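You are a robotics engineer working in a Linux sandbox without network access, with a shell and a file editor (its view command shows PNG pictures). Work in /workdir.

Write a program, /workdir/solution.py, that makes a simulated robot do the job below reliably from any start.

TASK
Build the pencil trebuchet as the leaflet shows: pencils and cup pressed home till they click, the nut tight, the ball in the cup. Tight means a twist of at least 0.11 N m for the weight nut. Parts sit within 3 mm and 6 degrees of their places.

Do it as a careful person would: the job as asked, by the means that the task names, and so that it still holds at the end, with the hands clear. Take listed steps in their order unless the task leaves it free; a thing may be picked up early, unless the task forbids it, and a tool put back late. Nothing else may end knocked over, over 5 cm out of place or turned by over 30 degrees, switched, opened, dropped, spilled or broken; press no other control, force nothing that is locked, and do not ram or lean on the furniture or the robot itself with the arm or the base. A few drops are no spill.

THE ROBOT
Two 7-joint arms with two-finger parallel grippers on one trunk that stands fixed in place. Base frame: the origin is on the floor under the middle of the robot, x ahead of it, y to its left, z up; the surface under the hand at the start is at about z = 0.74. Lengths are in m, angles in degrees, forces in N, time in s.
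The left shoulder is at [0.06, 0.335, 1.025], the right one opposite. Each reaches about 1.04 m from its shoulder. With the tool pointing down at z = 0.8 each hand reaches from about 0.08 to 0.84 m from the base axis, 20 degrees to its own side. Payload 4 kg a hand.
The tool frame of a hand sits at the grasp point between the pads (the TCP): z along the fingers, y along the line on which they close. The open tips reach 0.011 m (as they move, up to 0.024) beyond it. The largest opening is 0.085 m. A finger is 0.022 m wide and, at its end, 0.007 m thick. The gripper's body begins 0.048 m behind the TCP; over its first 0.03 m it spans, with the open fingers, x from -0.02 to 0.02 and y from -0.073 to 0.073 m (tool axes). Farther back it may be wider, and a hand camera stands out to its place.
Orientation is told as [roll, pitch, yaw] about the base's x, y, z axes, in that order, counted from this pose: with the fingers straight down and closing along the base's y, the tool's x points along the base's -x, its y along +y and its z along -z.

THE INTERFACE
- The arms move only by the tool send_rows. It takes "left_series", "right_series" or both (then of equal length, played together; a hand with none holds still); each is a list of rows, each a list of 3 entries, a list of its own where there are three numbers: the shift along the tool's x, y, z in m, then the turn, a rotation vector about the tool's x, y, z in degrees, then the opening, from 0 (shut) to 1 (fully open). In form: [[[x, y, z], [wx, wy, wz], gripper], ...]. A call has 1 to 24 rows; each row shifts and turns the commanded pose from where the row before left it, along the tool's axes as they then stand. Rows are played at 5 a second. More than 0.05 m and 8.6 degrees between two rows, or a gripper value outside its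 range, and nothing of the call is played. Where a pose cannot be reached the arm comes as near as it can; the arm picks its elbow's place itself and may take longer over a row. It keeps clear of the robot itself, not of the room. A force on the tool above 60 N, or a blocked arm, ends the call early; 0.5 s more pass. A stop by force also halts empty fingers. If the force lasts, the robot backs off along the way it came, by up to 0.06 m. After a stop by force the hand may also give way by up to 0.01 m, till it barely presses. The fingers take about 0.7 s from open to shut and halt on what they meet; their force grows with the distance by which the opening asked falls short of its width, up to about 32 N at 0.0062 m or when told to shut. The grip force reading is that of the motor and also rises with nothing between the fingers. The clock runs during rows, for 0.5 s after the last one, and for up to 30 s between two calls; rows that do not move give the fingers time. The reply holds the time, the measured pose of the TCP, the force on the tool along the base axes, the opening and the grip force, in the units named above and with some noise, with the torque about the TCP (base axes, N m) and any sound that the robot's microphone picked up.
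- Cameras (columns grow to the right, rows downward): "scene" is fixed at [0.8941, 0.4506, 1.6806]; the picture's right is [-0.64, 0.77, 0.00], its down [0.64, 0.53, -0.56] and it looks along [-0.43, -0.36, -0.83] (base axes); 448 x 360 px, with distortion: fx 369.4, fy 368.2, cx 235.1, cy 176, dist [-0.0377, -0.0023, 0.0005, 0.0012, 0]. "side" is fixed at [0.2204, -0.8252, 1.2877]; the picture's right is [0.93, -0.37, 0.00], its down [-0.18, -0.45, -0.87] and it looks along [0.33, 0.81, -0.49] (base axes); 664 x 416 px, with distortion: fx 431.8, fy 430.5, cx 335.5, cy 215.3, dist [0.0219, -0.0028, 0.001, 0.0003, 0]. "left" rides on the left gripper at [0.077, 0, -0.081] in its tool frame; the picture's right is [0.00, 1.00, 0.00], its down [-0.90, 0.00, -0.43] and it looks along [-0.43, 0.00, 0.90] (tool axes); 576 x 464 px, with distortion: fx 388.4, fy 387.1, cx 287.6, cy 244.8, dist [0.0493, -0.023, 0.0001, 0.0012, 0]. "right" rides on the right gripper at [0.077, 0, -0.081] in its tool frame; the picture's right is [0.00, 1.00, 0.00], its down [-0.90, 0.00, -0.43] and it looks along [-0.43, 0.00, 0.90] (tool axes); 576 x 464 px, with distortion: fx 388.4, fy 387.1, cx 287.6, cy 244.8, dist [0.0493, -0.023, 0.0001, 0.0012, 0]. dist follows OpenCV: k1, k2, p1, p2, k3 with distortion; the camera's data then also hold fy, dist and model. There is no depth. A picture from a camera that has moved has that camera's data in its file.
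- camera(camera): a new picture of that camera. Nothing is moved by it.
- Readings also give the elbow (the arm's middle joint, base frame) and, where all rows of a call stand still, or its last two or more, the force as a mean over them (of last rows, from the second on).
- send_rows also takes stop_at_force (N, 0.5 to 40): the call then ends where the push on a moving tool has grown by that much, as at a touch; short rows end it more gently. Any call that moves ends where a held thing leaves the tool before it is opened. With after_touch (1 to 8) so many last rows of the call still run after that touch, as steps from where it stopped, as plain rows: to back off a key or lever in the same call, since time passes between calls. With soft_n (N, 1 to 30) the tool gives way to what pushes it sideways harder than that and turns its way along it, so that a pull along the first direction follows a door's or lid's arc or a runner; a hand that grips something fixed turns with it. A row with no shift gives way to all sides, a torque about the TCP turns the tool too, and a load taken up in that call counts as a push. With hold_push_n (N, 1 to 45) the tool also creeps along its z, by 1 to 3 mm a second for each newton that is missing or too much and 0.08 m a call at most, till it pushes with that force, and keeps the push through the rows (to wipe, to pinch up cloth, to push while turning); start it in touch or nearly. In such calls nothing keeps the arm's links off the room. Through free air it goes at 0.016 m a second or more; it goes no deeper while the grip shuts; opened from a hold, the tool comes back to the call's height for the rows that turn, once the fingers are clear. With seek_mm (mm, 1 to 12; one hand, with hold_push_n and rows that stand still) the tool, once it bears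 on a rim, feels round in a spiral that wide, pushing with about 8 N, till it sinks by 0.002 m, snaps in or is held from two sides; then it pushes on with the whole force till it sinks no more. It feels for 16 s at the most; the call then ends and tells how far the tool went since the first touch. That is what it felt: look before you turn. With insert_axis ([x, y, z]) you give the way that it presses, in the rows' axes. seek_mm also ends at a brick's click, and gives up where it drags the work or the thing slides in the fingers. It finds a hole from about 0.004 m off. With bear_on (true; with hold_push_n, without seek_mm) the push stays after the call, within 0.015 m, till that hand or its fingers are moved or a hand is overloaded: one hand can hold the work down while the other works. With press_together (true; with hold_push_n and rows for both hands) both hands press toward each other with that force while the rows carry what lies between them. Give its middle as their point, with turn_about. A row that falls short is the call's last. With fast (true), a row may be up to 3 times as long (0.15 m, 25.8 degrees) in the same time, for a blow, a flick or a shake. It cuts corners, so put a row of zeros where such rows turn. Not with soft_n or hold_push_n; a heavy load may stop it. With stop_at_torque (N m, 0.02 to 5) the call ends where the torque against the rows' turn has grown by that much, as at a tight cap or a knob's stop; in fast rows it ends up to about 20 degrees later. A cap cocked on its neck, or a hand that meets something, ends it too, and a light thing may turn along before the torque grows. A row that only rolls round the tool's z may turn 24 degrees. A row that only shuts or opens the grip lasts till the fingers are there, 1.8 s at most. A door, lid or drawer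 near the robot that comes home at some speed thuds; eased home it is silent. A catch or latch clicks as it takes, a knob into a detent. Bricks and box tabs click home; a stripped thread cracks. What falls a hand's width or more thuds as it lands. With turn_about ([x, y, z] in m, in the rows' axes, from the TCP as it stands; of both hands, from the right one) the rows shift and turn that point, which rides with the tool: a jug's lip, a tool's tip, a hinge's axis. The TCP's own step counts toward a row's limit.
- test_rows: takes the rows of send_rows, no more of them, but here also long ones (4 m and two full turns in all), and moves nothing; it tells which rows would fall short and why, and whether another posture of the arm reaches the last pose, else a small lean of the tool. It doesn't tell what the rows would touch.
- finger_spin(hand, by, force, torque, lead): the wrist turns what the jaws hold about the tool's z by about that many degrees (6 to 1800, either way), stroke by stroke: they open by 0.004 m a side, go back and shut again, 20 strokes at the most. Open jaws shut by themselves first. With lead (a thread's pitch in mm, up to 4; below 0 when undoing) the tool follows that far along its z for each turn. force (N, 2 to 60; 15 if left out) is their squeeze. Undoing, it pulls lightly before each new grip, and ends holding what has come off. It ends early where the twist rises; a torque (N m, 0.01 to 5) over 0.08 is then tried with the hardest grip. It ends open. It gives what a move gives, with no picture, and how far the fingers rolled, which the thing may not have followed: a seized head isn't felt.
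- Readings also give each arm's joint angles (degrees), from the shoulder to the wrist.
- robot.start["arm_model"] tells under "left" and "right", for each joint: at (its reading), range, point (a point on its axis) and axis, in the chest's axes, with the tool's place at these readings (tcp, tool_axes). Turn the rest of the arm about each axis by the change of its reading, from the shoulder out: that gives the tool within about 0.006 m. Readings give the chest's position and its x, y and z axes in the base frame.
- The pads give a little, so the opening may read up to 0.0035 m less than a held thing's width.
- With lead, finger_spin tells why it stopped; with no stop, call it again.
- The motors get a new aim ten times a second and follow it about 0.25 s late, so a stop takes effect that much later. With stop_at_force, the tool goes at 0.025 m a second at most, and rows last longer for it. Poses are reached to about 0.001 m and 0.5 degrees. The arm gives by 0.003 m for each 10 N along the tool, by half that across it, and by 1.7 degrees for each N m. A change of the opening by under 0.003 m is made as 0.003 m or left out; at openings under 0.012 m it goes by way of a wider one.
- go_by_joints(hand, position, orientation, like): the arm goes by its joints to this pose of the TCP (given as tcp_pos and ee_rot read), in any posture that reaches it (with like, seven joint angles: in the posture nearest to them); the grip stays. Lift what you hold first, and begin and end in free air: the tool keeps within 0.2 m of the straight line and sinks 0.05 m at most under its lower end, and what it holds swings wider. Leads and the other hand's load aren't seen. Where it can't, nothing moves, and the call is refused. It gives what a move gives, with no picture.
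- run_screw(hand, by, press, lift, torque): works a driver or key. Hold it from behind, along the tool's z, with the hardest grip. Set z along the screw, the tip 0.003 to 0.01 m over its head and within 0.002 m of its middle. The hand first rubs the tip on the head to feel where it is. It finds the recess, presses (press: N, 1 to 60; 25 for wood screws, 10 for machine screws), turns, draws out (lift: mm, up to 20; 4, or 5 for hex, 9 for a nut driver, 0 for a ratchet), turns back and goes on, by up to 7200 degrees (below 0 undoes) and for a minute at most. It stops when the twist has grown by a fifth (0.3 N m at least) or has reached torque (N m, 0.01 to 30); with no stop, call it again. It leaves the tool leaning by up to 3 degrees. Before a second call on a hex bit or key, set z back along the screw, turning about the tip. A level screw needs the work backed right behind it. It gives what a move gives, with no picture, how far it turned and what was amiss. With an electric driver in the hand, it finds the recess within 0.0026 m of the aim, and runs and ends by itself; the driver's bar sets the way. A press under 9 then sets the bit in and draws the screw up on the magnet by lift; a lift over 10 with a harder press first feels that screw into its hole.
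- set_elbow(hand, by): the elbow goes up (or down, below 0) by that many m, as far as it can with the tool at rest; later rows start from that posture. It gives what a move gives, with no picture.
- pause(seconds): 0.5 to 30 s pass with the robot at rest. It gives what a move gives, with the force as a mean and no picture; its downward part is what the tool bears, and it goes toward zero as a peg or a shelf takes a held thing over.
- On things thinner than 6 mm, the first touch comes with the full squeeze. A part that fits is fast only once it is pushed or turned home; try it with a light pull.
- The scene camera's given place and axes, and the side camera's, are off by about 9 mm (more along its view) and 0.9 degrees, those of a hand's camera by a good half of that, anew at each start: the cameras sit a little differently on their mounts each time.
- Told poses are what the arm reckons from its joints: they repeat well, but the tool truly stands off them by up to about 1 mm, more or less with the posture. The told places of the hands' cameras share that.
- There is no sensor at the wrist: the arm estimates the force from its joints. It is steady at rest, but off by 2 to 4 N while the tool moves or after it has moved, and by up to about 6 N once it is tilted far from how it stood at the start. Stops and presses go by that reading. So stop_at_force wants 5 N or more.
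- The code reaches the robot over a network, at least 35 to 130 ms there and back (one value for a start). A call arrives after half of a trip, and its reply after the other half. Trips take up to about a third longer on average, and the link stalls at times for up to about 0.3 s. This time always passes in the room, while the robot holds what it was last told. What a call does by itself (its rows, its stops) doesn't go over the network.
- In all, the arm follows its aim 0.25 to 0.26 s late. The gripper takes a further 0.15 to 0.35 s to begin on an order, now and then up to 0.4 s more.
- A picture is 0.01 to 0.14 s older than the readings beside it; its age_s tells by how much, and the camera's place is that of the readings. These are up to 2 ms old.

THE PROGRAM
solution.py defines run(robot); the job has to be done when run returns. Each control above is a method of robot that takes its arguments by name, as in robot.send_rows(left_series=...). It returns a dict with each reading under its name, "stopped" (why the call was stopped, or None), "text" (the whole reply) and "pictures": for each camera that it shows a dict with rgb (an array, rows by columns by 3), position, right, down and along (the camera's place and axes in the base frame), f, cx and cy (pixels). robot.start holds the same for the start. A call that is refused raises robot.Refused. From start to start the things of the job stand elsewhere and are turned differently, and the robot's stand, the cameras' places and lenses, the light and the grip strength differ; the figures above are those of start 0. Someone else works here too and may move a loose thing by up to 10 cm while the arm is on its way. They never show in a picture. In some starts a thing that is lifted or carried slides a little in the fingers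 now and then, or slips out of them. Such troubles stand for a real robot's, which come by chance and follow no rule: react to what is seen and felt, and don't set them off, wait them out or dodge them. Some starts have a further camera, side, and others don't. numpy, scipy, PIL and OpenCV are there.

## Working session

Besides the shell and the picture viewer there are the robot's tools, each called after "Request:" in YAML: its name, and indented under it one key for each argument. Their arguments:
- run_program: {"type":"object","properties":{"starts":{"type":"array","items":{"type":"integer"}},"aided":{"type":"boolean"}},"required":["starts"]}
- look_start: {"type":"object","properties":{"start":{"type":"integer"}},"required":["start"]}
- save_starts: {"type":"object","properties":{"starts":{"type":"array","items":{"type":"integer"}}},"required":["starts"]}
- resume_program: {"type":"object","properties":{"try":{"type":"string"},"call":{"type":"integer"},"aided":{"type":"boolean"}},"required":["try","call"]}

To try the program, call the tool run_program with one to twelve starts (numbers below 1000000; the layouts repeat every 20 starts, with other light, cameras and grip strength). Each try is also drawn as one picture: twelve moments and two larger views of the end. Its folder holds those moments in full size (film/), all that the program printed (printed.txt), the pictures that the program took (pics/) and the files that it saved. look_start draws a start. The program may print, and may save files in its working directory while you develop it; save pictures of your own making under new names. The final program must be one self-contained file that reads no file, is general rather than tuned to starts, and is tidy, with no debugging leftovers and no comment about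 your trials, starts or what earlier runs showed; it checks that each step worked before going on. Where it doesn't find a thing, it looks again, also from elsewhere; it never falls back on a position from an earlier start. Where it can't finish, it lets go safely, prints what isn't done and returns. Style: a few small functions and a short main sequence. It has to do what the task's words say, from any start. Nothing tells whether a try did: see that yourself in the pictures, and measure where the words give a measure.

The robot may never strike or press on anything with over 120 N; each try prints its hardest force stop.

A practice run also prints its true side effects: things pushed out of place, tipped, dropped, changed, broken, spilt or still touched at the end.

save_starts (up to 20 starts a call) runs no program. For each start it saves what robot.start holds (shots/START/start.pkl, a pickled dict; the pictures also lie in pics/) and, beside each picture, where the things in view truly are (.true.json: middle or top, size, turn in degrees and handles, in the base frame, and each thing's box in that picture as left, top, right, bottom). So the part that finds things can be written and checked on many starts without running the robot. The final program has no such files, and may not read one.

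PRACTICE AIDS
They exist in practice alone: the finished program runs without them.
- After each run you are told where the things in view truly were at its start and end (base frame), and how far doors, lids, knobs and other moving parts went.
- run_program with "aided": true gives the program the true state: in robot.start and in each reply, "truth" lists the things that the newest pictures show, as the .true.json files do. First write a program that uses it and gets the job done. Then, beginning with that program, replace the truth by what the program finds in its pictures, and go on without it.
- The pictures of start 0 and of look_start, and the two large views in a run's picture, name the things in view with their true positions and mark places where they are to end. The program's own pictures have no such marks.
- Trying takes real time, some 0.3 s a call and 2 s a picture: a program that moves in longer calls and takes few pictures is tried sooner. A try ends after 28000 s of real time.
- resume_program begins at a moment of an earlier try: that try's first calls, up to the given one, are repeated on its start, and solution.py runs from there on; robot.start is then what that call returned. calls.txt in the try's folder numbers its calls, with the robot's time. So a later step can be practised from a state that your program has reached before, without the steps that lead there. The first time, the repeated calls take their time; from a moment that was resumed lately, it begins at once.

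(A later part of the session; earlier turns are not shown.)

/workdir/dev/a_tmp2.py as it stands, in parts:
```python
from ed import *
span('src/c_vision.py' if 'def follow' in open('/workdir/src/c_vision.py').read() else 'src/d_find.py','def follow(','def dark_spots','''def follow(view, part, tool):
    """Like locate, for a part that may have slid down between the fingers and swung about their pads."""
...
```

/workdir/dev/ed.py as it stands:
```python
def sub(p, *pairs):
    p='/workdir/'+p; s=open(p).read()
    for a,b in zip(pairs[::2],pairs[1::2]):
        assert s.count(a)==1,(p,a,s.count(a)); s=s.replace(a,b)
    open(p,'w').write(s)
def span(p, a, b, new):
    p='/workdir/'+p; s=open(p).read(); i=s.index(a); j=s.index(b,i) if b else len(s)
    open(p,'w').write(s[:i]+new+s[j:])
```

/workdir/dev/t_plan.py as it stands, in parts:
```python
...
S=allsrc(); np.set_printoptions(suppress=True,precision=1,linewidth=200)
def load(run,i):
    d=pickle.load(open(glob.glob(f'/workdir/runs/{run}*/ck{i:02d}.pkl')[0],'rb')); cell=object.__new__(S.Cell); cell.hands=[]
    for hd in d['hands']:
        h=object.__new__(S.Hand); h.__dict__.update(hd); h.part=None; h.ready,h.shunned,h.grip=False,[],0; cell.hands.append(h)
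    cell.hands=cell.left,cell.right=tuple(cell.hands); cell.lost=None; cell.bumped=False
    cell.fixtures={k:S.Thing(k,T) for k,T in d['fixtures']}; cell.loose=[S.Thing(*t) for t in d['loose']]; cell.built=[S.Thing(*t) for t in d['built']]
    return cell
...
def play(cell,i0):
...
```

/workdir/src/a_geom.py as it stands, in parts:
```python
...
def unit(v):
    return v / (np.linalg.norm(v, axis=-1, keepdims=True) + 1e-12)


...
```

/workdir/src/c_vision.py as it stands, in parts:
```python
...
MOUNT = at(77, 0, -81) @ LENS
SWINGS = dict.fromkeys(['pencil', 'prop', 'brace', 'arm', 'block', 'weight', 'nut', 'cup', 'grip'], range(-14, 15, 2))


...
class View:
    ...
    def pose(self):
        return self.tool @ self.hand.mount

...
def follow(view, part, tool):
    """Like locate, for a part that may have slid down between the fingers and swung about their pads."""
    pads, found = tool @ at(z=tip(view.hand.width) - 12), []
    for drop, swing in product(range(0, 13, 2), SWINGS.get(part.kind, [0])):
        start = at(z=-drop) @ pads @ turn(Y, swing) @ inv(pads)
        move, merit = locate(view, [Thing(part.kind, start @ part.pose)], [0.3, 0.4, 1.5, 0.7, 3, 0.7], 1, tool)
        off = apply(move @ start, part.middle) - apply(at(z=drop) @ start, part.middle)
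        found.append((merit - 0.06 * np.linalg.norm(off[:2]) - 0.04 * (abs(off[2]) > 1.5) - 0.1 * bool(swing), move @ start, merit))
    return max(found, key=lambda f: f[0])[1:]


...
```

```bash
cd /workdir; cat src/h_job.py; cat dev/hook.py; cat dev/t_plan.py; cat dev/lg.sh
```

```text
# ---------------------------------------------------------------- fitting

def align(cell, view, kinds, part, search=5):
    """Moves what is known of the work onto the picture, going by parts of these kinds. Tells whether they were seen."""
    marks = cell.work(*kinds)
    view.covers = [part] + [thing for thing in cell.work() if thing not in marks]
    move, merit = locate(view, marks, [3, 3, 0.3, 0.1, 0.1, 0.7], search)
    for thing in cell.work() if merit > 0.35 else []:
        thing.pose = move @ thing.pose
    return merit > 0.35


def find_work(cell, hand):
    """Looks for the base round where it stood."""
    base = cell.fixtures['base']
    views = [cell.look_at(hand, base.middle + offset, 460) for offset in (-50 * X, 50 * X)]
    pose, merit = find_fixture(views, base.shape, base.pose, 110)
    move = flat(pose) @ inv(base.pose)
    for thing in cell.work() if merit > 0.3 else []:
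        thing.pose = at(z=-move[2, 3]) @ move @ thing.pose
    cell.bumped = False


def place_of(cell, step):
    return cell.work(step.on)[0].pose @ step.place


def line_up(cell, hand, step):
    """Holds the part just over where it enters, true to the work as this camera sees it. Returns the part's place."""
    turned = inv(place_of(cell, step)) @ at(z=-step.short) @ best_turn(cell, hand, at(z=step.short) @ place_of(cell, step))
    tool = at(z=step.entry + step.hover) @ place_of(cell, step) @ turned @ inv(hand.held)
    hand.travel(tool @ shift(step.aside), cell.room_for(hand))
    view = hand.look()
    check_hold(view, hand)
    if not align(cell, view, step.marks, hand.part):
        find_work(cell, hand)
        raise Trouble(f'the place for the {step.kind} was not to be seen')
    goal = place_of(cell, step) @ turned
    hand.settle(at(z=step.entry + 2.5) @ goal @ inv(hand.held), hand.held[:3, 3])
    return goal


def is_in(cell, hand, step):
    off = (hand.part.pose - place_of(cell, step))[:3, 3]
    return np.linalg.norm(off[:2]) < 5 and off[2] < step.short + step.spare and abs(hand.part.pose[2, 2]) > 0.98


TRIES = [(0, 0), (1, 0), (-1, 0), (0, 1), (0, -1), (2, 0), (-2, 0), (1, 1), (-1, -1), (1, -1), (-1, 1), (3, 0), (-3, 0)]


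def set_down(cell, hand, step):
    """Lowers the part onto its seat. Where it stands on the rim it is lifted, and tried a little to each side."""
    level, start = line_up(cell, hand, step)[2, 3], hand.aim
    across = unit(start[:3, 1] * [1, 1, 0])
    for offset in 1.6 * np.array(TRIES[:13 if step.kind == 'pencil' else 5]) @ [np.cross(across, Z), across]:
        if offset.any():
            hand.send(between(hand.aim, start, 4))
            hand.send(shift(offset + np.outer([5, 5, 2.5, 0], Z)) @ start)
        if step.short:
            lower(hand, level + step.short, 10, 4)
        elif not lower(hand, level + 3, step=2.4 if step.entry < 25 else 3.5):
            lower(hand, level - 2.5, step=1.2)
        if is_in(cell, hand, step):
            return
    raise Trouble(f'the {step.kind} did not go in')


def press(cell, hand, step, force):
    """Pushes the held part down bit by bit till it clicks, stands the whole force or slides in the fingers."""
    home = hand.pose[2, 3] - (hand.part.pose - place_of(cell, step))[2, 3]
    floor = home - 14
    hand_over(cell, hand)
    while not hand.clicked and hand.force[2] < force and hand.pose[2, 3] > floor:
        hand.move(at(z=-1.2) @ hand.aim, 1.2)
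        floor = max(floor, hand.pose[2, 3] - 6) if hand.force[2] > 9 else floor
    if not (hand.clicked or hand.force[2] >= force and hand.pose[2, 3] < home + 1):
        raise Trouble(f'the {step.kind} did not click')


def press_pencil(cell, hand, step):
    if is_in(cell, hand, step):
        hand.move(flat(hand.part.pose) @ inv(hand.held), 2)
    else:
        set_down(cell, hand, step)
    press(cell, hand, step, 34)


def screw_on(cell, hand, step):
    """Sets the nut on its thread and turns it till it has stood the twist twice. The hand drifts as it spins, so each
    round begins on the stud's axis."""
    if not is_in(cell, hand, step):
        set_down(cell, hand, step)
    hand_over(cell, hand)
    hand.set_opening(38.0)
    spot, tight = place_of(cell, step)[:3, 3] + (4.5 + tip(26)) * Z, 0
    for _ in range(14):
        hand.settle(shift(spot) @ flat(at(*-hand.pose[:3, 3]) @ hand.pose @ DOWN) @ DOWN)
        reply = hand.read(hand.robot.finger_spin(hand=hand.name, by=540, force=15, torque=0.15, lead=0.8))
        hand.aim, tight = hand.pose, (tight + 1) * ('torque asked' in reply['text'])
        if tight == 2:
            return
    raise Trouble('the nut did not get tight')


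def hold_down(cell, hand):
    """Bears on the nut, so that the throwing arm stays on its prop while the cup is pressed on."""
    heights, nut = cell.room_for(hand), cell.work('nut')[0]
    stances = combine(at(z=21.7 + tip(10)), ROUND, DOWN)
    stance = stances[stance_cost(hand, nut.pose @ stances, 10, heights).argmin()]
    hand.opening = 10.0
    hand.travel(at(z=25) @ nut.pose @ stance, heights)
    hand.busy = True
    sight(cell, hand.look(), nut)
    hand.settle(nut.pose @ stance)
    if not hand.move(at(z=-22) @ hand.aim, 1.2, stop_at_force=6):
        raise Trouble('the nut was not felt')
    for _ in range(2):
        hand.move(at(z=0.3 * (hand.force[2] - 34)) @ hand.aim, 1.2)


def press_cup(cell, hand, step):
    """Presses without a stop at touch, as that would make the other hand give way too."""
    helper, loose = cell.other(hand), not is_in(cell, hand, step)
    if loose:
        line_up(cell, hand, step)
    hold_down(cell, helper)
    if loose:
        hand.move(at(z=line_up(cell, hand, step)[2, 3] + 2.5 - hand.part.pose[2, 3]) @ hand.aim, 1.2)
    press(cell, hand, step, 16)
    let_go(cell, hand)
    helper.move(helper.pose, 3)
    let_go(cell, helper)


def centre_arm(cell):
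    """The axle has some play between the blocks. Where the throwing arm has slid aside, the closing fingers bring it back,
    and ease it off the prop for a moment so that it stays there."""
    arm = cell.work('arm')[0]
    ways = ways_to_take(cell.hands, arm, grasps(HOLDS['arm'], (0, -15, 15)), cell.heights(arm))
    for _, hand, grasp, width in ways[:1] * 3:
        stand_before(cell, hand, arm.pose @ grasp, width)
        view = hand.look()
        align(cell, view, ['block'], arm)
        view.covers, arm.pose = cell.work('block', 'weight', 'nut'), cell.fixtures['base'].pose @ PIVOT
        move, merit = locate(view, [arm], [1, 2, 0.3, 0.1, 0.1, 1], 4, arm.pose)
        if merit < 0.35 or abs((inv(arm.pose) @ move @ arm.pose @ np.array([STUD, PEG]))[:, 1, 3]).max() < 1.1:
            return
        hand.opening, hand.busy = width + 2 * ROOM, True
        reach_in(hand, arm.pose @ grasp)
        hand.squeeze(0)
        hand.send(shift(np.outer([1.5, 3, 3, 3, 1.5, 0], Z)) @ hand.aim)
        let_go(cell, hand)


# Heights over a part's place: where it enters, how far up it may stop and yet be in, and from where it slides down by itself.
Step = namedtuple('Step', 'kind on place entry spare seat marks short hover aside', defaults=(0, 22, 0 * X))
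TOP, PIVOT = 159.5, at(z=170.6)

STEPS = [
    *(Step('pencil', 'base', shift(hole) @ at(z=TOP - 175), 15.5, 8, press_pencil, ['base'], hover=8, aside=14 * Y) for hole in HOLES),
    *(Step('grip', 'base', shift(hole) @ at(z=17), TOP, 40, set_down, ['pencil'], short=72) for hole in HOLES),
    *(Step('brace', 'base', at(x, 0, 39.5) @ turn(Z, 90), TOP - 34, 30, set_down, ['pencil'], short=30) for x in (24, -24)),
    *(Step('block', 'base', at(0, y, TOP - 18.3), 18.3, 7, set_down, ['pencil']) for y in (42, -42)),
    Step('prop', 'base', SOCKET @ at(z=-7), 7, 3.5, set_down, ['base']),
    Step('arm', 'base', PIVOT, 12, 3.5, set_down, ['block']),
    *(Step('weight', 'arm', STUD @ at(z=13.8 + 9 * i), 44.6 - 9 * i, 12, set_down, ['arm']) for i in range(3)),
    Step('nut', 'arm', STUD @ at(z=36.3), 17.6, 13, screw_on, ['arm']),
    Step('cup', 'arm', PEG @ at(z=2.6), 5.1, 2.5, press_cup, ['arm'], aside=-28 * X),
    Step('ball', 'cup', at(z=20), 12, 3.5, set_down, ['cup'], short=6.5, aside=-28 * X)]


# ---------------------------------------------------------------- the job

def stuck_at_place(cell, step):
    """Looks for a part at or right over its place, and lists it. A pencil or cup that has not clicked may lean."""
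    goal, shape = place_of(cell, step), SHAPES[step.kind]
    views = views_of(cell, Thing(step.kind, goal))
    lifts = [1] if step.kind == 'pencil' else np.arange(0, step.entry + 7, 3)
    poses = combine(shift(np.outer(lifts, Z)), goal, turn({'pencil': grid(8, 8, 1), 'cup': grid(40, 40, 8)}.get(step.kind, 0 * Z)))
    poses = sorted(poses, key=lambda T: -sum(view.scan(1.5, shape, T, 0 * Z[None])[0] for view in views))[:12]
    pose, merit = max((refine(views, shape, T, [1.5, 1.5, 1.2, 2, 2, 2], (5, 3, 2, 2)) for T in poses), key=lambda found: found[1])
    part = Thing(step.kind, pose)
    if merit > 0.45 and pose[2, 3] > goal[2, 3] - 2 and is_new(cell, part):
        cell.loose.append(part)
    return part in cell.loose


def find_again(cell, step):
    """Looks for the part whose pose is in doubt: over its place, where it came from, and then on the table."""
    part = cell.lost
    near_place, near_origin = (np.linalg.norm((pose - part.pose)[:2, 3]) < 60 for pose in (place_of(cell, step), part.origin))
    if not (near_place and stuck_at_place(cell, step) or near_origin and examine(cell, Thing(part.kind, part.origin))):
        search(cell, part.kind, part.middle)
    cell.lost = None


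def fetch(cell, step):
    """Takes a part for the step, in a grasp in which it can be fitted, and returns the hand that holds it.
    One that has fallen onto the base comes first, before it is fenced in."""
    goal = at(z=step.short) @ place_of(cell, step)
    hands = [cell.nearest(goal[:3, 3])] if step.kind == 'cup' else cell.hands
    choices = grasps(HOLDS[step.kind], {'pencil': ANY_TILT, 'cup': (0, -15, 15)}.get(step.kind, SOME_TILT))
    for _ in range(12):
        if not any(part.kind == step.kind for part in cell.loose):
            search(cell, step.kind, goal[:3, 3])
        maps = [(part, cell.heights(part)) for part in cell.loose if part.kind == step.kind]
        options = [(plan(part, ways_to_take(hands, part, choices, heights), [goal], heights), part) for part, heights in maps]
        (cost, hand, grasp, width, _), part = min(options, key=lambda option: option[0][0] - 2 * option[1].sure - 99 * cell.on_base(option[1]))
        if not part.sure:
            cell.lose(part)
            find_again(cell, step)
        elif cost < NO:
            pick(cell, hand, part, grasp, width)
            hand.ready = True
            return hand
        else:
            set_aside(cell, part, hands)
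    raise Trouble(f'the {step.kind} cannot be taken')


def sits(pose, place):
    off = (pose - place)[:3, 3]
    return np.linalg.norm(off[:2]) < 4.5 and abs(off[2]) < 2.5


def confirm(cell, hand, step):
    """Checks by eye that the part which was let go sits in its place."""
    view, part = hand.look(), Thing(step.kind, place_of(cell, step))
    align(cell, view, step.marks, part, 4)
    view.covers, part.pose = cell.work(), place_of(cell, step)
    move, merit = locate(view, [part], [1, 1, 1, 0.3, 0.3, 0.7], 3)
    if merit < 0.35 or not sits(move @ part.pose, part.pose):
        raise Trouble(f'the {part.kind} is not in its place')
    part.pose = move @ part.pose if part.kind == 'arm' else part.pose
    cell.built, cell.lost = cell.built + [part], None


def put_back(cell):
    """Returns a part that is held in no fit way to where it came from, or else to a free place."""
    for hand in cell.hands:
        if hand.part and not hand.ready:
            origin = hand.part.origin
            goals = np.concatenate([[origin], *free_places(cell, hand.part, ROUND @ shift(-origin[:3, 3]) @ origin, [hand])])
            cost = stance_cost(hand, at(z=6) @ goals @ inv(hand.held), hand.width, cell.room_for(hand))
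            put_down(cell, hand, goals[np.argmin(cost + 9 * (np.arange(len(goals)) > 0))])


def fit_part(step, cell):
    put_back(cell)
    if cell.bumped and not any(hand.part for hand in cell.hands):
        find_work(cell, cell.left)
    if cell.lost:
        find_again(cell, step)
    fast = step.seat is set_down or any(hand.clicked for hand in cell.hands)
    for part in cell.loose:
        if part.kind == step.kind and fast and sits(part.pose, place_of(cell, step)):
            cell.loose.remove(part)
            return cell.built.append(Thing(part.kind, place_of(cell, step)))
    hand = next((hand for hand in cell.hands if hand.part), None) or fetch(cell, step)
    step.seat(cell, hand, step)
    if hand.part or hand.busy:
        let_go(cell, hand)
    confirm(cell, hand, step)


def clear_hands(cell):
    """Puts down whatever is still held and parks both hands."""
    for hand in cell.hands:
        hand.ready = False
    put_back(cell)
    for hand in cell.hands:
        cell.park(hand)


def back_off(cell):
    """Gets both hands clear of the work. A part that is still held stays in the hand."""
    for hand in sorted(cell.hands, key=lambda hand: not hand.part):
        with suppress(Trouble, hand.robot.Refused):
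            if hand.part:
                hand.squeeze(hand.opening)
            if hand.part and hand.grip >= 0.5:
                hand.move(at(z=12) @ hand.aim, 3, stop_at_force=15)
            elif hand.part or hand.busy:
                let_go(cell, hand)


def insist(cell, name, task):
    """Tries till the task is done, and tells whether it is. After every third try a held part is taken anew."""
    tries = 0
    for hand in cell.hands:
        hand.shunned, hand.clicked = [], False
    while tries < 12:
        try:
            task(cell)
            return True
        except Exception as trouble:
            tries += getattr(trouble, 'tries', 1)
            cell.bumped |= isinstance(trouble, Bump)
            print(f'While trying to {name}: {trouble}.')
            back_off(cell)
            for hand in cell.hands:
                hand.ready &= tries % 3 > 0
    return False


JOB = [('find the parts', survey), *((f'fit the {step.kind}', partial(fit_part, step)) for step in STEPS), ('centre the arm', centre_arm)]


def run(robot):
    cv2.setNumThreads(1)
    cell, todo = Cell(robot), list(JOB)
    while todo and insist(cell, *todo[0]):
        todo.pop(0)
    if not insist(cell, 'clear the hands', clear_hands):
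        todo.append(('clear the hands', clear_hands))
    print('Not done: ' + ', '.join(name for name, _ in todo) + '.' if todo else 'The trebuchet is built.')


# ======== development hooks
import pickle as _pk, json as _js, os as _os, time as _tm, traceback as _tb, re as _re
np.set_printoptions(suppress=True, precision=1, linewidth=200)
_log = open('log.txt', 'a', buffering=1); _st = {'n': 0, 'k': 0, 't': 0}
def LOG(*a): print(_re.sub(r'\[ ', '[', _re.sub(' +', ' ', ' '.join(map(str, [f"[{_st['n']}]", *a])))), file=_log)
class Spy:
    def __init__(s, robot): s._r = robot; s.start = robot.start; s.Refused = robot.Refused
    def __getattr__(s, name):
        f = getattr(s._r, name)
        def call(**kw):
            _st['n'] += 1
            try: r = f(**kw)
            except Exception as e:
                LOG(name, 'REFUSED', e); raise
            if name == 'camera':
                _st['truth'] = r.get('truth'); return r
            if name == 'test_rows':
                if 'short' in r['text']: LOG('test', r['text'][:150])
                return r
            hs = [h for h in ('left', 'right') if h + '_series' in kw or kw.get('hand') == h]
            _st['t'] = r.get('t', 0)
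            if len(hs) == 1 and np.linalg.norm(r[('left' if hs[0] == 'right' else 'right') + '_ft_force']) > 9: hs.append('left' if hs[0] == 'right' else 'right')
            extra = [l for l in r['text'].split('\n') if l.strip() and not _re.match(r'(t|left_[a-z_ ]+|right_[a-z_ ]+|chest [a-z]+|head pan, tilt):', l)]
            extra = [_re.sub('the commanded pose now.*|the force on the tool changed by as much as was asked', '', l) for l in extra if 'joints allow a turn' not in l]
            if name != 'pause' or kw['seconds'] != 0.5 or len(extra) > 0:
                LOG(name[:4], *[(f'{k[0]}{len(v)}' if 'series' in k else f'{k[-5:]}={v}') for k, v in kw.items()],
                *[f"{np.array(r[h + '_tcp_pos']) * 1000} r{np.array(r[h + '_ee_rot'])} F{np.array(r[h + '_ft_force'])} w{r[h + '_grip_width'] * 1000:.1f} g{r[h + '_grasp_force']} " + (f"q{np.round(r[h + '_joint angles']).astype(int)}" if len(kw.get(h + '_series', [])) > 12 and len(kw) == 1 else '') for h in hs], '|', ' / '.join(extra))
            return r
        return call
def _true(kind, p):
    L = [t for t in _st.get('truth') or [] if 'centre' in t and kind in t['name'].split()[-1]]
    if not L: return ''
    t = min(L, key=lambda t: np.linalg.norm(np.multiply(t['centre'], 1000) - p))
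    return f"TRUE d{np.multiply(t['centre'], 1000) - p} tilt{t.get('tilt')} yaw{t.get('yaw')}"
def _save_view(view):
    if not hasattr(view, 'tag'):
        _st['k'] += 1; view.tag = f"{_st['n']:04d}_{view.hand.name[0]}"
        cv2.imwrite(f'v{view.tag}.png', view.rgb[..., ::-1]); h = view.hand
        _pk.dump(dict(f=view.f, centre=view.centre, size=view.size, tool=view.tool, hand=h.name, mount=h.mount, balance=h.balance, width=h.width, held=h.held if h.part else None, kind=h.part and h.part.kind), open(f'v{view.tag}.pkl', 'wb'))
_look = Hand.look
def _look2(self):
    v = _look(self); _save_view(v); return v
Hand.look = _look2
_locate = locate
def locate(view, things, spread, *a, **k):
    move, merit = _locate(view, things, spread, *a, **k); _note(view, things, move, merit, 'locate'); return move, merit
def _note(view, things, move, merit, what):
    mid = np.mean([t.middle for t in things], 0)
    LOG(what, view.tag, things[0].kind, len(things), 'merit %.2f' % merit, 'at', apply(move, mid), 'd', apply(move, mid) - mid, 'rot', rotvec(move), _true(things[0].kind, apply(move, mid)) if len(things) == 1 else '')
    f = f'o{view.tag}.jpg'
    if not hasattr(view, 'im'): view.im = cv2.resize(view.rgb[..., ::-1], None, fx=2, fy=2, interpolation=cv2.INTER_CUBIC)
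    for t in things:
        for p in (view.outline(t.shape, move @ t.pose)[1] + .5) * 2 - .5: cv2.circle(view.im, tuple(np.round(p * 16).astype(int)), 12, (255, 0, 255), -1, cv2.LINE_AA, 4)
    cv2.imwrite(f, view.im)
_follow = follow
def follow(view, thing, tool):
    global locate
    keep, locate = locate, _locate
    try: move, merit = _follow(view, thing, tool)
    finally: locate = keep
    _note(view, [thing], move, merit, 'follow'); return move, merit
_examine = examine
def examine(cell, part):
    r = _examine(cell, part); p = cell.loose[-1] if r else part
    LOG('examine', p.kind, r, p.middle, 'z-axis', 100 * p.pose[:3, 2], _true(p.kind, p.middle)); return r
_stuck = stuck_at_place
def stuck_at_place(cell, step):
    r = _stuck(cell, step); p = cell.loose[-1]
    LOG('examine at place', step.kind, r, *([(p.pose - place_of(cell, step))[:3, 3], 100 * p.pose[:3, 2]] if r else [])); return r
_init = Trouble.__init__
def _tinit(self, *a): LOG('TROUBLE', *a); _init(self, *a)
Trouble.__init__ = _tinit
def _dump(cell, name):
    rs = [h.robot for h in cell.hands]
    for h in cell.hands: h.robot = None
    def th(t): return (t.kind, t.pose)
    d = dict(n=_st['n'], hands=[{k: (th(v) if k == 'part' and v else v) for k, v in h.__dict__.items()} for h in cell.hands], fixtures=[th(t) for t in cell.fixtures.values()],
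             loose=[th(t) for t in cell.loose], built=[th(t) for t in cell.built], other={k: v for k, v in cell.__dict__.items() if k not in ('hands', 'left', 'right', 'fixtures', 'loose', 'built', 'lost')})
    _pk.dump(d, open(name, 'wb'))
    for h, r in zip(cell.hands, rs): h.robot = r
def _load(robot, name):
    d = _pk.load(open(name, 'rb')); cell = object.__new__(_Cell); cell.hands = []
    for hd in d['hands']:
        h = object.__new__(Hand); h.__dict__.update(hd); h.robot = robot; h.ready, h.shunned, h.clicked = False, [], False; h.part = h.part and Thing(*h.part); cell.hands.append(h)
    cell.hands = cell.left, cell.right = tuple(cell.hands); cell.lost = None; cell.bumped = False
    cell.fixtures = {k: Thing(k, T) for k, T in d['fixtures']}; cell.loose = [Thing(*t) for t in d['loose']]; cell.built = [Thing(*t) for t in d['built']]
    _st['n'] = d['n']; return cell
_insist, _run, _Cell, _ALL = insist, run, Cell, list(JOB)
def insist(cell, name, task):
    i = ([t is task for _, t in _ALL] + [True]).index(True) - 1
    if i >= 0: _dump(cell, f'ck{i:02d}.pkl')
    _st['step'] = i; LOG(f'===== step {i} {name} cpu {_tm.process_time():.0f}')
    if i == 0: LOG('loose', *[f'{t.kind} {t.middle} t{angle(t.pose[:3, 2], Z):.0f};' for t in cell.things()])
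    return _insist(cell, name, task)
def run(robot):
    global Cell, JOB
    robot = Spy(robot); JOB = _ALL[:_UNTIL + 1]
    if _RESUME:
        Cell = lambda r: _load(r, _RESUME); JOB = JOB[int(_RESUME[-6:-4]) + 1:]
    _park = _Cell.park
    try:
        if _EXPERIMENT: exec(open(_EXPERIMENT).read(), globals()); experiment(Cell(robot))
        else: _run(robot)
    except Exception:
        LOG(_tb.format_exc()); print(_tb.format_exc().strip().split('\n')[-1])
    print(f"step {_st.get('step')} calls {_st['n']} t {_st['t']} cpu {_tm.process_time():.0f}")
_send = Hand.send
def _send2(self, poses, **how):
    if 'drops' not in _st:
        rng = _st['rng'] = np.random.default_rng(int(abs(self.first[:3, 3]).sum() * 100)); _st['drops'] = [int(rng.choice(g)) for g in _DROPS]; _st['drops'] and LOG('drops', _st['drops'])
    if self.part and self.ready and _st.get('step') in _st['drops'] and len(poses) > 8:
        _st['drops'].remove(_st['step']); k = int(_st['rng'].integers(4, 9)); rows = self.rows(poses[:k + 2])
        for r in rows[self.name + '_series'][k:]: r[2] = min((self.width + 25) / 85, 1)
        self.read(self.robot.send_rows(**rows)); self.aim = self.pose; self.read(self.robot.pause(seconds=1))
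        raise Trouble('dropped on purpose')
    return _send(self, poses, **how)
Hand.send = _send2
"""t_plan.py run ck : plan for the step offline"""
from off import *
import sys,time
S=allsrc(); np.set_printoptions(suppress=True,precision=1,linewidth=200)
def load(run,i):
    d=pickle.load(open(glob.glob(f'/workdir/runs/{run}*/ck{i:02d}.pkl')[0],'rb')); cell=object.__new__(S.Cell); cell.hands=[]
    for hd in d['hands']:
        h=object.__new__(S.Hand); h.__dict__.update(hd); h.part=None; h.ready,h.shunned,h.grip=False,[],0; cell.hands.append(h)
    cell.hands=cell.left,cell.right=tuple(cell.hands); cell.lost=None; cell.bumped=False
    cell.fixtures={k:S.Thing(k,T) for k,T in d['fixtures']}; cell.loose=[S.Thing(*t) for t in d['loose']]; cell.built=[S.Thing(*t) for t in d['built']]
    return cell
def slant(T): return round(float(S.angle(T[:3,2],-S.Z)))
def pick(cell,hand,part,grasp,width):
    T=part.pose@grasp; cell.loose.remove(part); hand.part,hand.held,hand.width=part,S.inv(grasp),width
    out.append(f"{hand.name[0]}{slant(T)}({hand.strain(T):.1f})" + (f"@{part.middle[:2].round()}" if slant(T)>20 or hand.strain(T)>.6 else ''))
def put_down(cell,hand,goal):
    T=goal@S.inv(hand.held); p=hand.part; p.pose=goal; hand.part=None; cell.loose.append(p); out.append(f">{slant(T)}({hand.strain(T):.1f}){p.middle[:2].round()}t{S.angle(goal[:3,2],S.Z):.0f}")
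S.pick,S.put_down=pick,put_down; S.Cell.room_for=lambda c,h:c.heights()
def nosearch(*a): raise S.Trouble('missing')
S.search=nosearch
def play(cell,i0):
    global out
    for step in S.STEPS[i0:]:
        out=[]; t=time.time()
        try:
            h=S.fetch(cell,step); g=S.best_turn(cell,h,S.at(z=step.short)@S.place_of(cell,step)); T=g@S.inv(h.held); out.append(f">>{slant(T)}({h.strain(T):.1f})"); h.part=None
            odd=len(out)>2 or '@' in out[0] or h.strain(T)>.6
        except S.Trouble as e: out.append('!!! '+str(e)); odd=True
        cell.built.append(S.Thing(step.kind,S.place_of(cell,step)))
        if odd: print('  ',step.kind,*out,f'{time.time()-t:.0f}s')
    arm=cell.work('arm')[0]; w=S.ways_to_take(cell.hands,arm,S.grasps(S.HOLDS['arm'],(0,-15,15)),cell.heights(arm)); print('   centre',[(round(c,1),h.name,g[:3,3].round().tolist()) for c,h,g,_ in w[:1]])
if __name__=='__main__':
    for run in sys.argv[1:]: print(run); play(load(run,0),0)
#!/bin/bash
# lg.sh run [from-step] : compact log
awk -v s="===== step ${2:-0} " 'index($0,s){p=1} p' /workdir/runs/$1*/log.txt | grep -v -E "loose|^ " | sed -E 's/ q\[[^]]*\]//; s/stopped in row ([0-9]+) \([a-z]+ hand\): /STOP\1 /' | cut -c1-${W:-260} | grep -v -E "${HIDE:-\] send [lr][0-9]+ \[.*\| $}"
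```

```bash
cd /workdir/dev; cat t_follow.py; python3 - <<'E'
from ed import *
import os
os.chdir('/workdir')
sub('src/c_vision.py',"SWINGS = dict.fromkeys(['pencil', 'prop', 'brace', 'arm', 'block', 'weight', 'nut', 'cup', 'grip'], range(-14, 15, 2))\n","",
 "SWINGS.get(part.kind, [0])","range(-14, 15, 2)")
E
grep -n "range(-14" ../src/*.py; nproc
```

```text
from t_plan import *
import re
from multiprocessing import Pool
def one(run):
    out=[]
    for l in open(run+'/log.txt'):
        m=re.match(r'\[(\d+)\] follow (\d+)_. (\w+) 1 merit (\S+)',l)
        if m:
            v=vload(S,os.path.basename(run),m[2]); v.covers=[]; v.hand.width=pickle.load(open(glob.glob(f'{run}/v{m[2]}_?.pkl')[0],'rb'))['width']
            t=time.time(); move,merit=S.follow(v,v.part,v.tool); r=S.rotvec(S.inv(v.tool)@move@v.tool)
            if abs(r[1])>2.5 or abs(merit-float(m[4]))>.05: out.append(f'{run[-9:]} {m[2]} {m[3]} {m[4]}->{merit:.2f} rot {r[1]:.1f} dz {(S.apply(move,v.part.middle)-v.part.middle)[2]:.1f} {time.time()-t:.0f}s')
    return out
cv2.setNumThreads(1)
with Pool(2) as p:
    for o in p.imap(one,sum([sorted(glob.glob('../runs/'+a)) for a in sys.argv[1:]],[])):
        if o: print('\n'.join(o),flush=True)
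../src/c_vision.py:160:    for drop, swing in product(range(0, 13, 2), range(-14, 15, 2)):
2
```

```bash
cd /workdir/dev; (time timeout 560 python3 t_plan.py 048_start100 048_start101 048_start102 048_start103 048_start105 > /tmp/p1.txt 2>&1 &  timeout 560 python3 t_plan.py 048_start107 048_start108 048_start110 048_start111 049_start118 > /tmp/p2.txt 2>&1; wait); cat /tmp/p1.txt /tmp/p2.txt
```

```text
048_start100
   grip l1(0.6)@[315. 202.] >>0(0.0) 0s
   cup r11(0.0) >15(0.0)[359. -58.]t0 l0(0.0) >>0(0.0) 1s
   centre [(np.float64(0.9), 'right', [22.0, 0.0, 19.0])]
048_start101
   grip l29(0.9)@[609. 286.] >60(0.7)[664. 365.]t0 l0(0.0) >>0(0.0) 1s
   block l11(0.6)@[329. 397.] >>0(0.0) 0s
   centre [(np.float64(0.9), 'right', [22.0, 0.0, 19.0])]
048_start102
   brace l0(0.8)@[333. 328.] >>0(0.0) 0s
   block !!! the block cannot be reached 1s
   cup r4(0.3) >0(0.0)[535. -89.]t0 l0(0.0) >>0(0.0) 1s
   centre [(np.float64(0.9), 'right', [22.0, 0.0, 19.0])]
048_start103
   pencil l0(0.0) >>0(0.6) 1s
   grip l32(0.5)@[697. 305.] >60(1.0)[540. 426.]t180 l0(0.0) >>0(0.5) 2s
   block l15(0.7)@[796. 284.] >>15(0.0) 0s
   cup r5(0.0) >0(0.3)[400. -94.]t0 l0(0.0) >>0(0.0) 1s
   centre [(np.float64(0.9), 'right', [22.0, 0.0, 19.0])]
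048_start105
   grip r0(0.6)@[262. 179.] >>0(0.0) 0s
   brace l0(0.8)@[333. 377.] >>0(0.0) 0s
   cup r4(0.2) >0(0.0)[ 400. -128.]t0 l0(0.2) >>0(0.0) 1s
   ball r2(0.4) >>0(0.9) 0s
   centre [(np.float64(0.9), 'right', [22.0, 0.0, 19.0])]
048_start107
   grip l0(0.7)@[723. 119.] >>0(0.0) 0s
   weight r1(0.8)@[702. -22.] >>0(0.0) 0s
   cup r9(0.2) >0(0.9)[409. -97.]t0 l0(0.0) >>0(0.0) 1s
   centre [(np.float64(0.9), 'right', [22.0, 0.0, 19.0])]
048_start108
   block l15(1.0)@[778. 213.] >>15(0.0) 0s
   cup r6(0.0) >0(0.8)[400. -87.]t0 l0(0.0) >>0(0.0) 1s
   centre [(np.float64(0.9), 'right', [22.0, 0.0, 19.0])]
048_start110
   grip l1(0.6)@[729. 528.] >>0(0.0) 0s
   block l2(0.0) >45(0.0)[487. 362.]t0 l0(0.0) >>0(0.0) 6s
   nut r24(0.0)@[ 465. -269.] >>30(0.0) 0s
   ball r5(0.2) >0(0.0)[ 667. -178.]t0 l15(0.9)@[ 667. -178.] >>15(0.0) 1s
   centre [(np.float64(0.9), 'left', [22.0, 0.0, 19.0])]
048_start111
   grip r47(0.5)@[676. 169.] >45(0.0)[674. 108.]t180 l0(0.0) >>0(0.0) 1s
   centre [(np.float64(0.9), 'right', [22.0, 0.0, 19.0])]
049_start118
   centre [(np.float64(0.9), 'right', [22.0, 0.0, 19.0])]
real	0m59.011s
user	0m56.089s
sys	0m1.758s
```

```bash
cd /workdir/dev; grep -n "loose" ../runs/048_start102/log.txt | head -2 | cut -c1-1500; grep -E "TROUBLE|examine|===== step 1[01]" ../runs/048_start102/log.txt | cut -c1-200; cat > t_b.py <<'E'
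from t_plan import *
for i in (0,10,11):
    cell=load('048_start102',i)
    print(i,[(p.middle, p.pose[:3,2], p.pose[:3,0]) for p in cell.loose if p.kind=='block'])
E
python3 t_b.py
```

```text
41:[115] loose base [414.8 22.4 751.9] t0; left tray [399.6 297.9 757.5] t0; right tray [390. -236.6 752.1] t0; leaflet [688.1 15.8 873.2] t0; pencil [514.6 220. 837.6] t0; pencil [514.6 272. 837.6] t0; pencil [514.6 324. 837.6] t0; pencil [514.5 376. 837.6] t0; brace [332.5 327.9 762.7] t0; brace [387.5 327.9 762.7] t0; prop [502.2 -302.9 834.7] t0; arm [384.2 -176.7 790.2] t0; grip [565.1 296.8 756.1] t0; grip [517.3 3.7 757.3] t0; grip [528.3 123.5 757.1] t0; grip [594.9 379.4 756.5] t1; block [254.1 232. 769.8] t1; block [443. 443.3 749.9] t79; nut [291.6 -3.9 749.9] t6; cup [422.1 -288.9 757.3] t4; ball [233.3 -19.7 753.8] t2; weight [253.9 -426.2 744.4] t4; weight [308.1 -69.3 747.6] t4; weight [547.8 -216.5 751.1] t20;
[255] examine grip True [528.1 123.2 757. ] z-axis [0.2 0.1 100. ] 
[266] TROUBLE a part slipped in the fingers
[296] examine grip True [565.1 296.5 756.9] z-axis [-0. 0.1 100. ] 
[333] examine grip True [594.6 379.5 756.9] z-axis [0. -0. 100.] 
[375] examine grip True [517.7 4. 757.1] z-axis [-0.1 0. 100. ] 
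[389] TROUBLE a part slipped in the fingers
[451] ===== step 10 fit the block cpu 69
[465] examine block True [253.4 232.4 768.4] z-axis [-0.1 0.2 100. ] 
[488] ===== step 11 fit the block cpu 74
[505] examine block True [439.2 441.1 749. ] z-axis [-17.5 98.5 -0.3] 
[541] examine block True [495.5 490.6 749. ] z-axis [71.1 -70.3 -0. ] 
[580] examine block True [615.1 489.7 759.3] z-axis [0.2 0.2 100. ] 
[672] examine weight True [308.6 -69.6 744.6] z-axis [-0. 0.1 100. ] 
[718] examine weight True [548. -217. 750.7] z-axis [38.3 1.8 92.3] 
[757] examine weight True [255.2 -426.3 744.6] z-axis [-0. -0.1 100. ] 
[798] examine nut True [292. -4. 746.9] z-axis [0. -0. 100.] 
[865] examine cup True [421.6 -289.3 759.2] z-axis [-0.1 0.1 100. ] 
[904] examine cup True [533.7 -89.7 750.1] z-axis [-0. -0. 100.] 
[978] examine ball True [233. -19.4 752.1] z-axis [-0.9 -10.3 99.5] 
0 [(array([254.1, 232. , 769.8]), array([0., 0., 1.]), array([-0.7,  0.8,  0. ])), (array([443. , 443.3, 749.9]), array([-0.2,  1. ,  0.2]), array([ 0.9,  0.2, -0.3]))]
10 [(array([254.1, 232. , 769.8]), array([0., 0., 1.]), array([-0.7,  0.8,  0. ])), (array([443. , 443.3, 749.9]), array([-0.2,  1. ,  0.2]), array([ 0.9,  0.2, -0.3]))]
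11 [(array([443. , 443.3, 749.9]), array([-0.2,  1. ,  0.2]), array([ 0.9,  0.2, -0.3]))]
```

```bash
cd /workdir/dev; cat > t_b.py <<'E'
from t_plan import *
import t_plan
cell=load('048_start102',11)
p=[p for p in cell.loose if p.kind=='block'][0]
z=S.unit(np.array([-17.5,98.5,0])); x=np.array([z[1],-z[0],0]); T=np.eye(4); T[:3,:3]=np.c_[x,np.cross(z,x),z]
T[:3,3]=np.array([439.2,441.1,749.])-T[:3,:3]@p.shape.middle; p.pose=T
play(cell,11)
E
python3 t_b.py; (timeout 560 python3 t_plan.py 048_start112 048_start114 048_start115 047_start116 047_start109 > /tmp/p1.txt 2>&1 &  timeout 560 python3 t_plan.py 047_start104 047_start106 047_start113 047_start119 049_start117 > /tmp/p2.txt 2>&1; wait); cat /tmp/p1.txt /tmp/p2.txt | grep -v centre
```

```text
   block l15(0.0) >15(0.0)[495. 491.]t90 l45(0.0)@[495. 491.] >45(0.5)[615. 491.]t0 l0(0.0) >>0(0.0) 26s
   cup r4(0.3) >0(0.0)[535. -89.]t0 l0(0.0) >>0(0.0) 1s
   centre [(np.float64(0.9), 'right', [22.0, 0.0, 19.0])]
048_start112
   cup r1(0.2) >0(0.0)[364.  24.]t0 l0(0.0) >>0(0.0) 1s
048_start114
   grip r1(0.7)@[705. -73.] >>0(0.0) 0s
   cup r3(0.0) >0(0.7)[379. -84.]t0 l0(0.0) >>0(0.0) 1s
048_start115
   weight r22(0.2)@[ 293. -312.] >45(0.0)[ 449. -255.]t0 r0(0.0) >>0(0.0) 1s
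   cup r14(0.0) >0(0.0)[309. -15.]t0 l0(0.0) >>0(0.0) 1s
047_start116
   grip l6(0.0) >15(0.0)[420. 192.]t90 l45(0.0)@[420. 192.] >45(0.8)[380. -68.]t180 l0(0.0) >>0(0.0) 12s
   cup r6(0.0) >0(0.0)[380. -48.]t0 l0(0.0) >>0(0.0) 1s
   ball r12(0.4) >>15(0.9) 0s
047_start109
   brace l0(0.6)@[333. 228.] >>0(0.0) 0s
   weight r33(0.0)@[ 259. -369.] >15(0.0)[ 497. -332.]t90 r45(0.0)@[ 497. -332.] >45(0.3)[537.  48.]t0 r0(0.0) >>0(0.0) 9s
047_start104
   grip l15(0.6)@[263. 361.] >>15(0.0) 0s
   brace l0(0.9)@[314. 375.] >0(0.0)[411. 553.]t0 l0(0.0) >>0(0.0) 1s
   block r11(0.9)@[234. 218.] >>0(0.0) 0s
   cup r3(0.0) >0(0.0)[531. -47.]t0 l0(0.0) >>0(0.0) 1s
047_start106
   grip l46(0.9)@[580. 489.] >45(0.0)[543. 496.]t180 l0(0.0) >>0(0.0) 2s
   cup r1(0.5) >0(0.7)[423. -44.]t0 l0(0.0) >>0(0.0) 1s
047_start113
   weight l61(0.2)@[824. 266.] >45(0.1)[701. 353.]t0 l0(0.0) >>0(0.0) 1s
   cup r3(0.1) >0(0.0)[361. -47.]t0 l0(0.0) >>0(0.0) 1s
   ball r4(0.5) >0(0.0)[ 621. -227.]t0 l15(1.0)@[ 621. -227.] >>15(0.0) 1s
047_start119
   block l14(0.0) >15(0.0)[450. 483.]t90 l45(0.2)@[450. 483.] >45(0.2)[690. 483.]t0 l0(0.0) >>0(0.0) 34s
   cup r2(0.0) >0(0.4)[310. -57.]t0 l0(0.0) >>0(0.0) 1s
049_start117
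   grip r1(1.0)@[254. 225.] >>0(0.0) 0s
   brace l0(0.9)@[332. 328.] >>0(0.0) 0s
   nut r30(0.4)@[ 219. -314.] >>30(0.0) 0s
   cup r2(0.0) >0(0.2)[540. 123.]t0 l0(0.0) >>0(0.0) 1s
```

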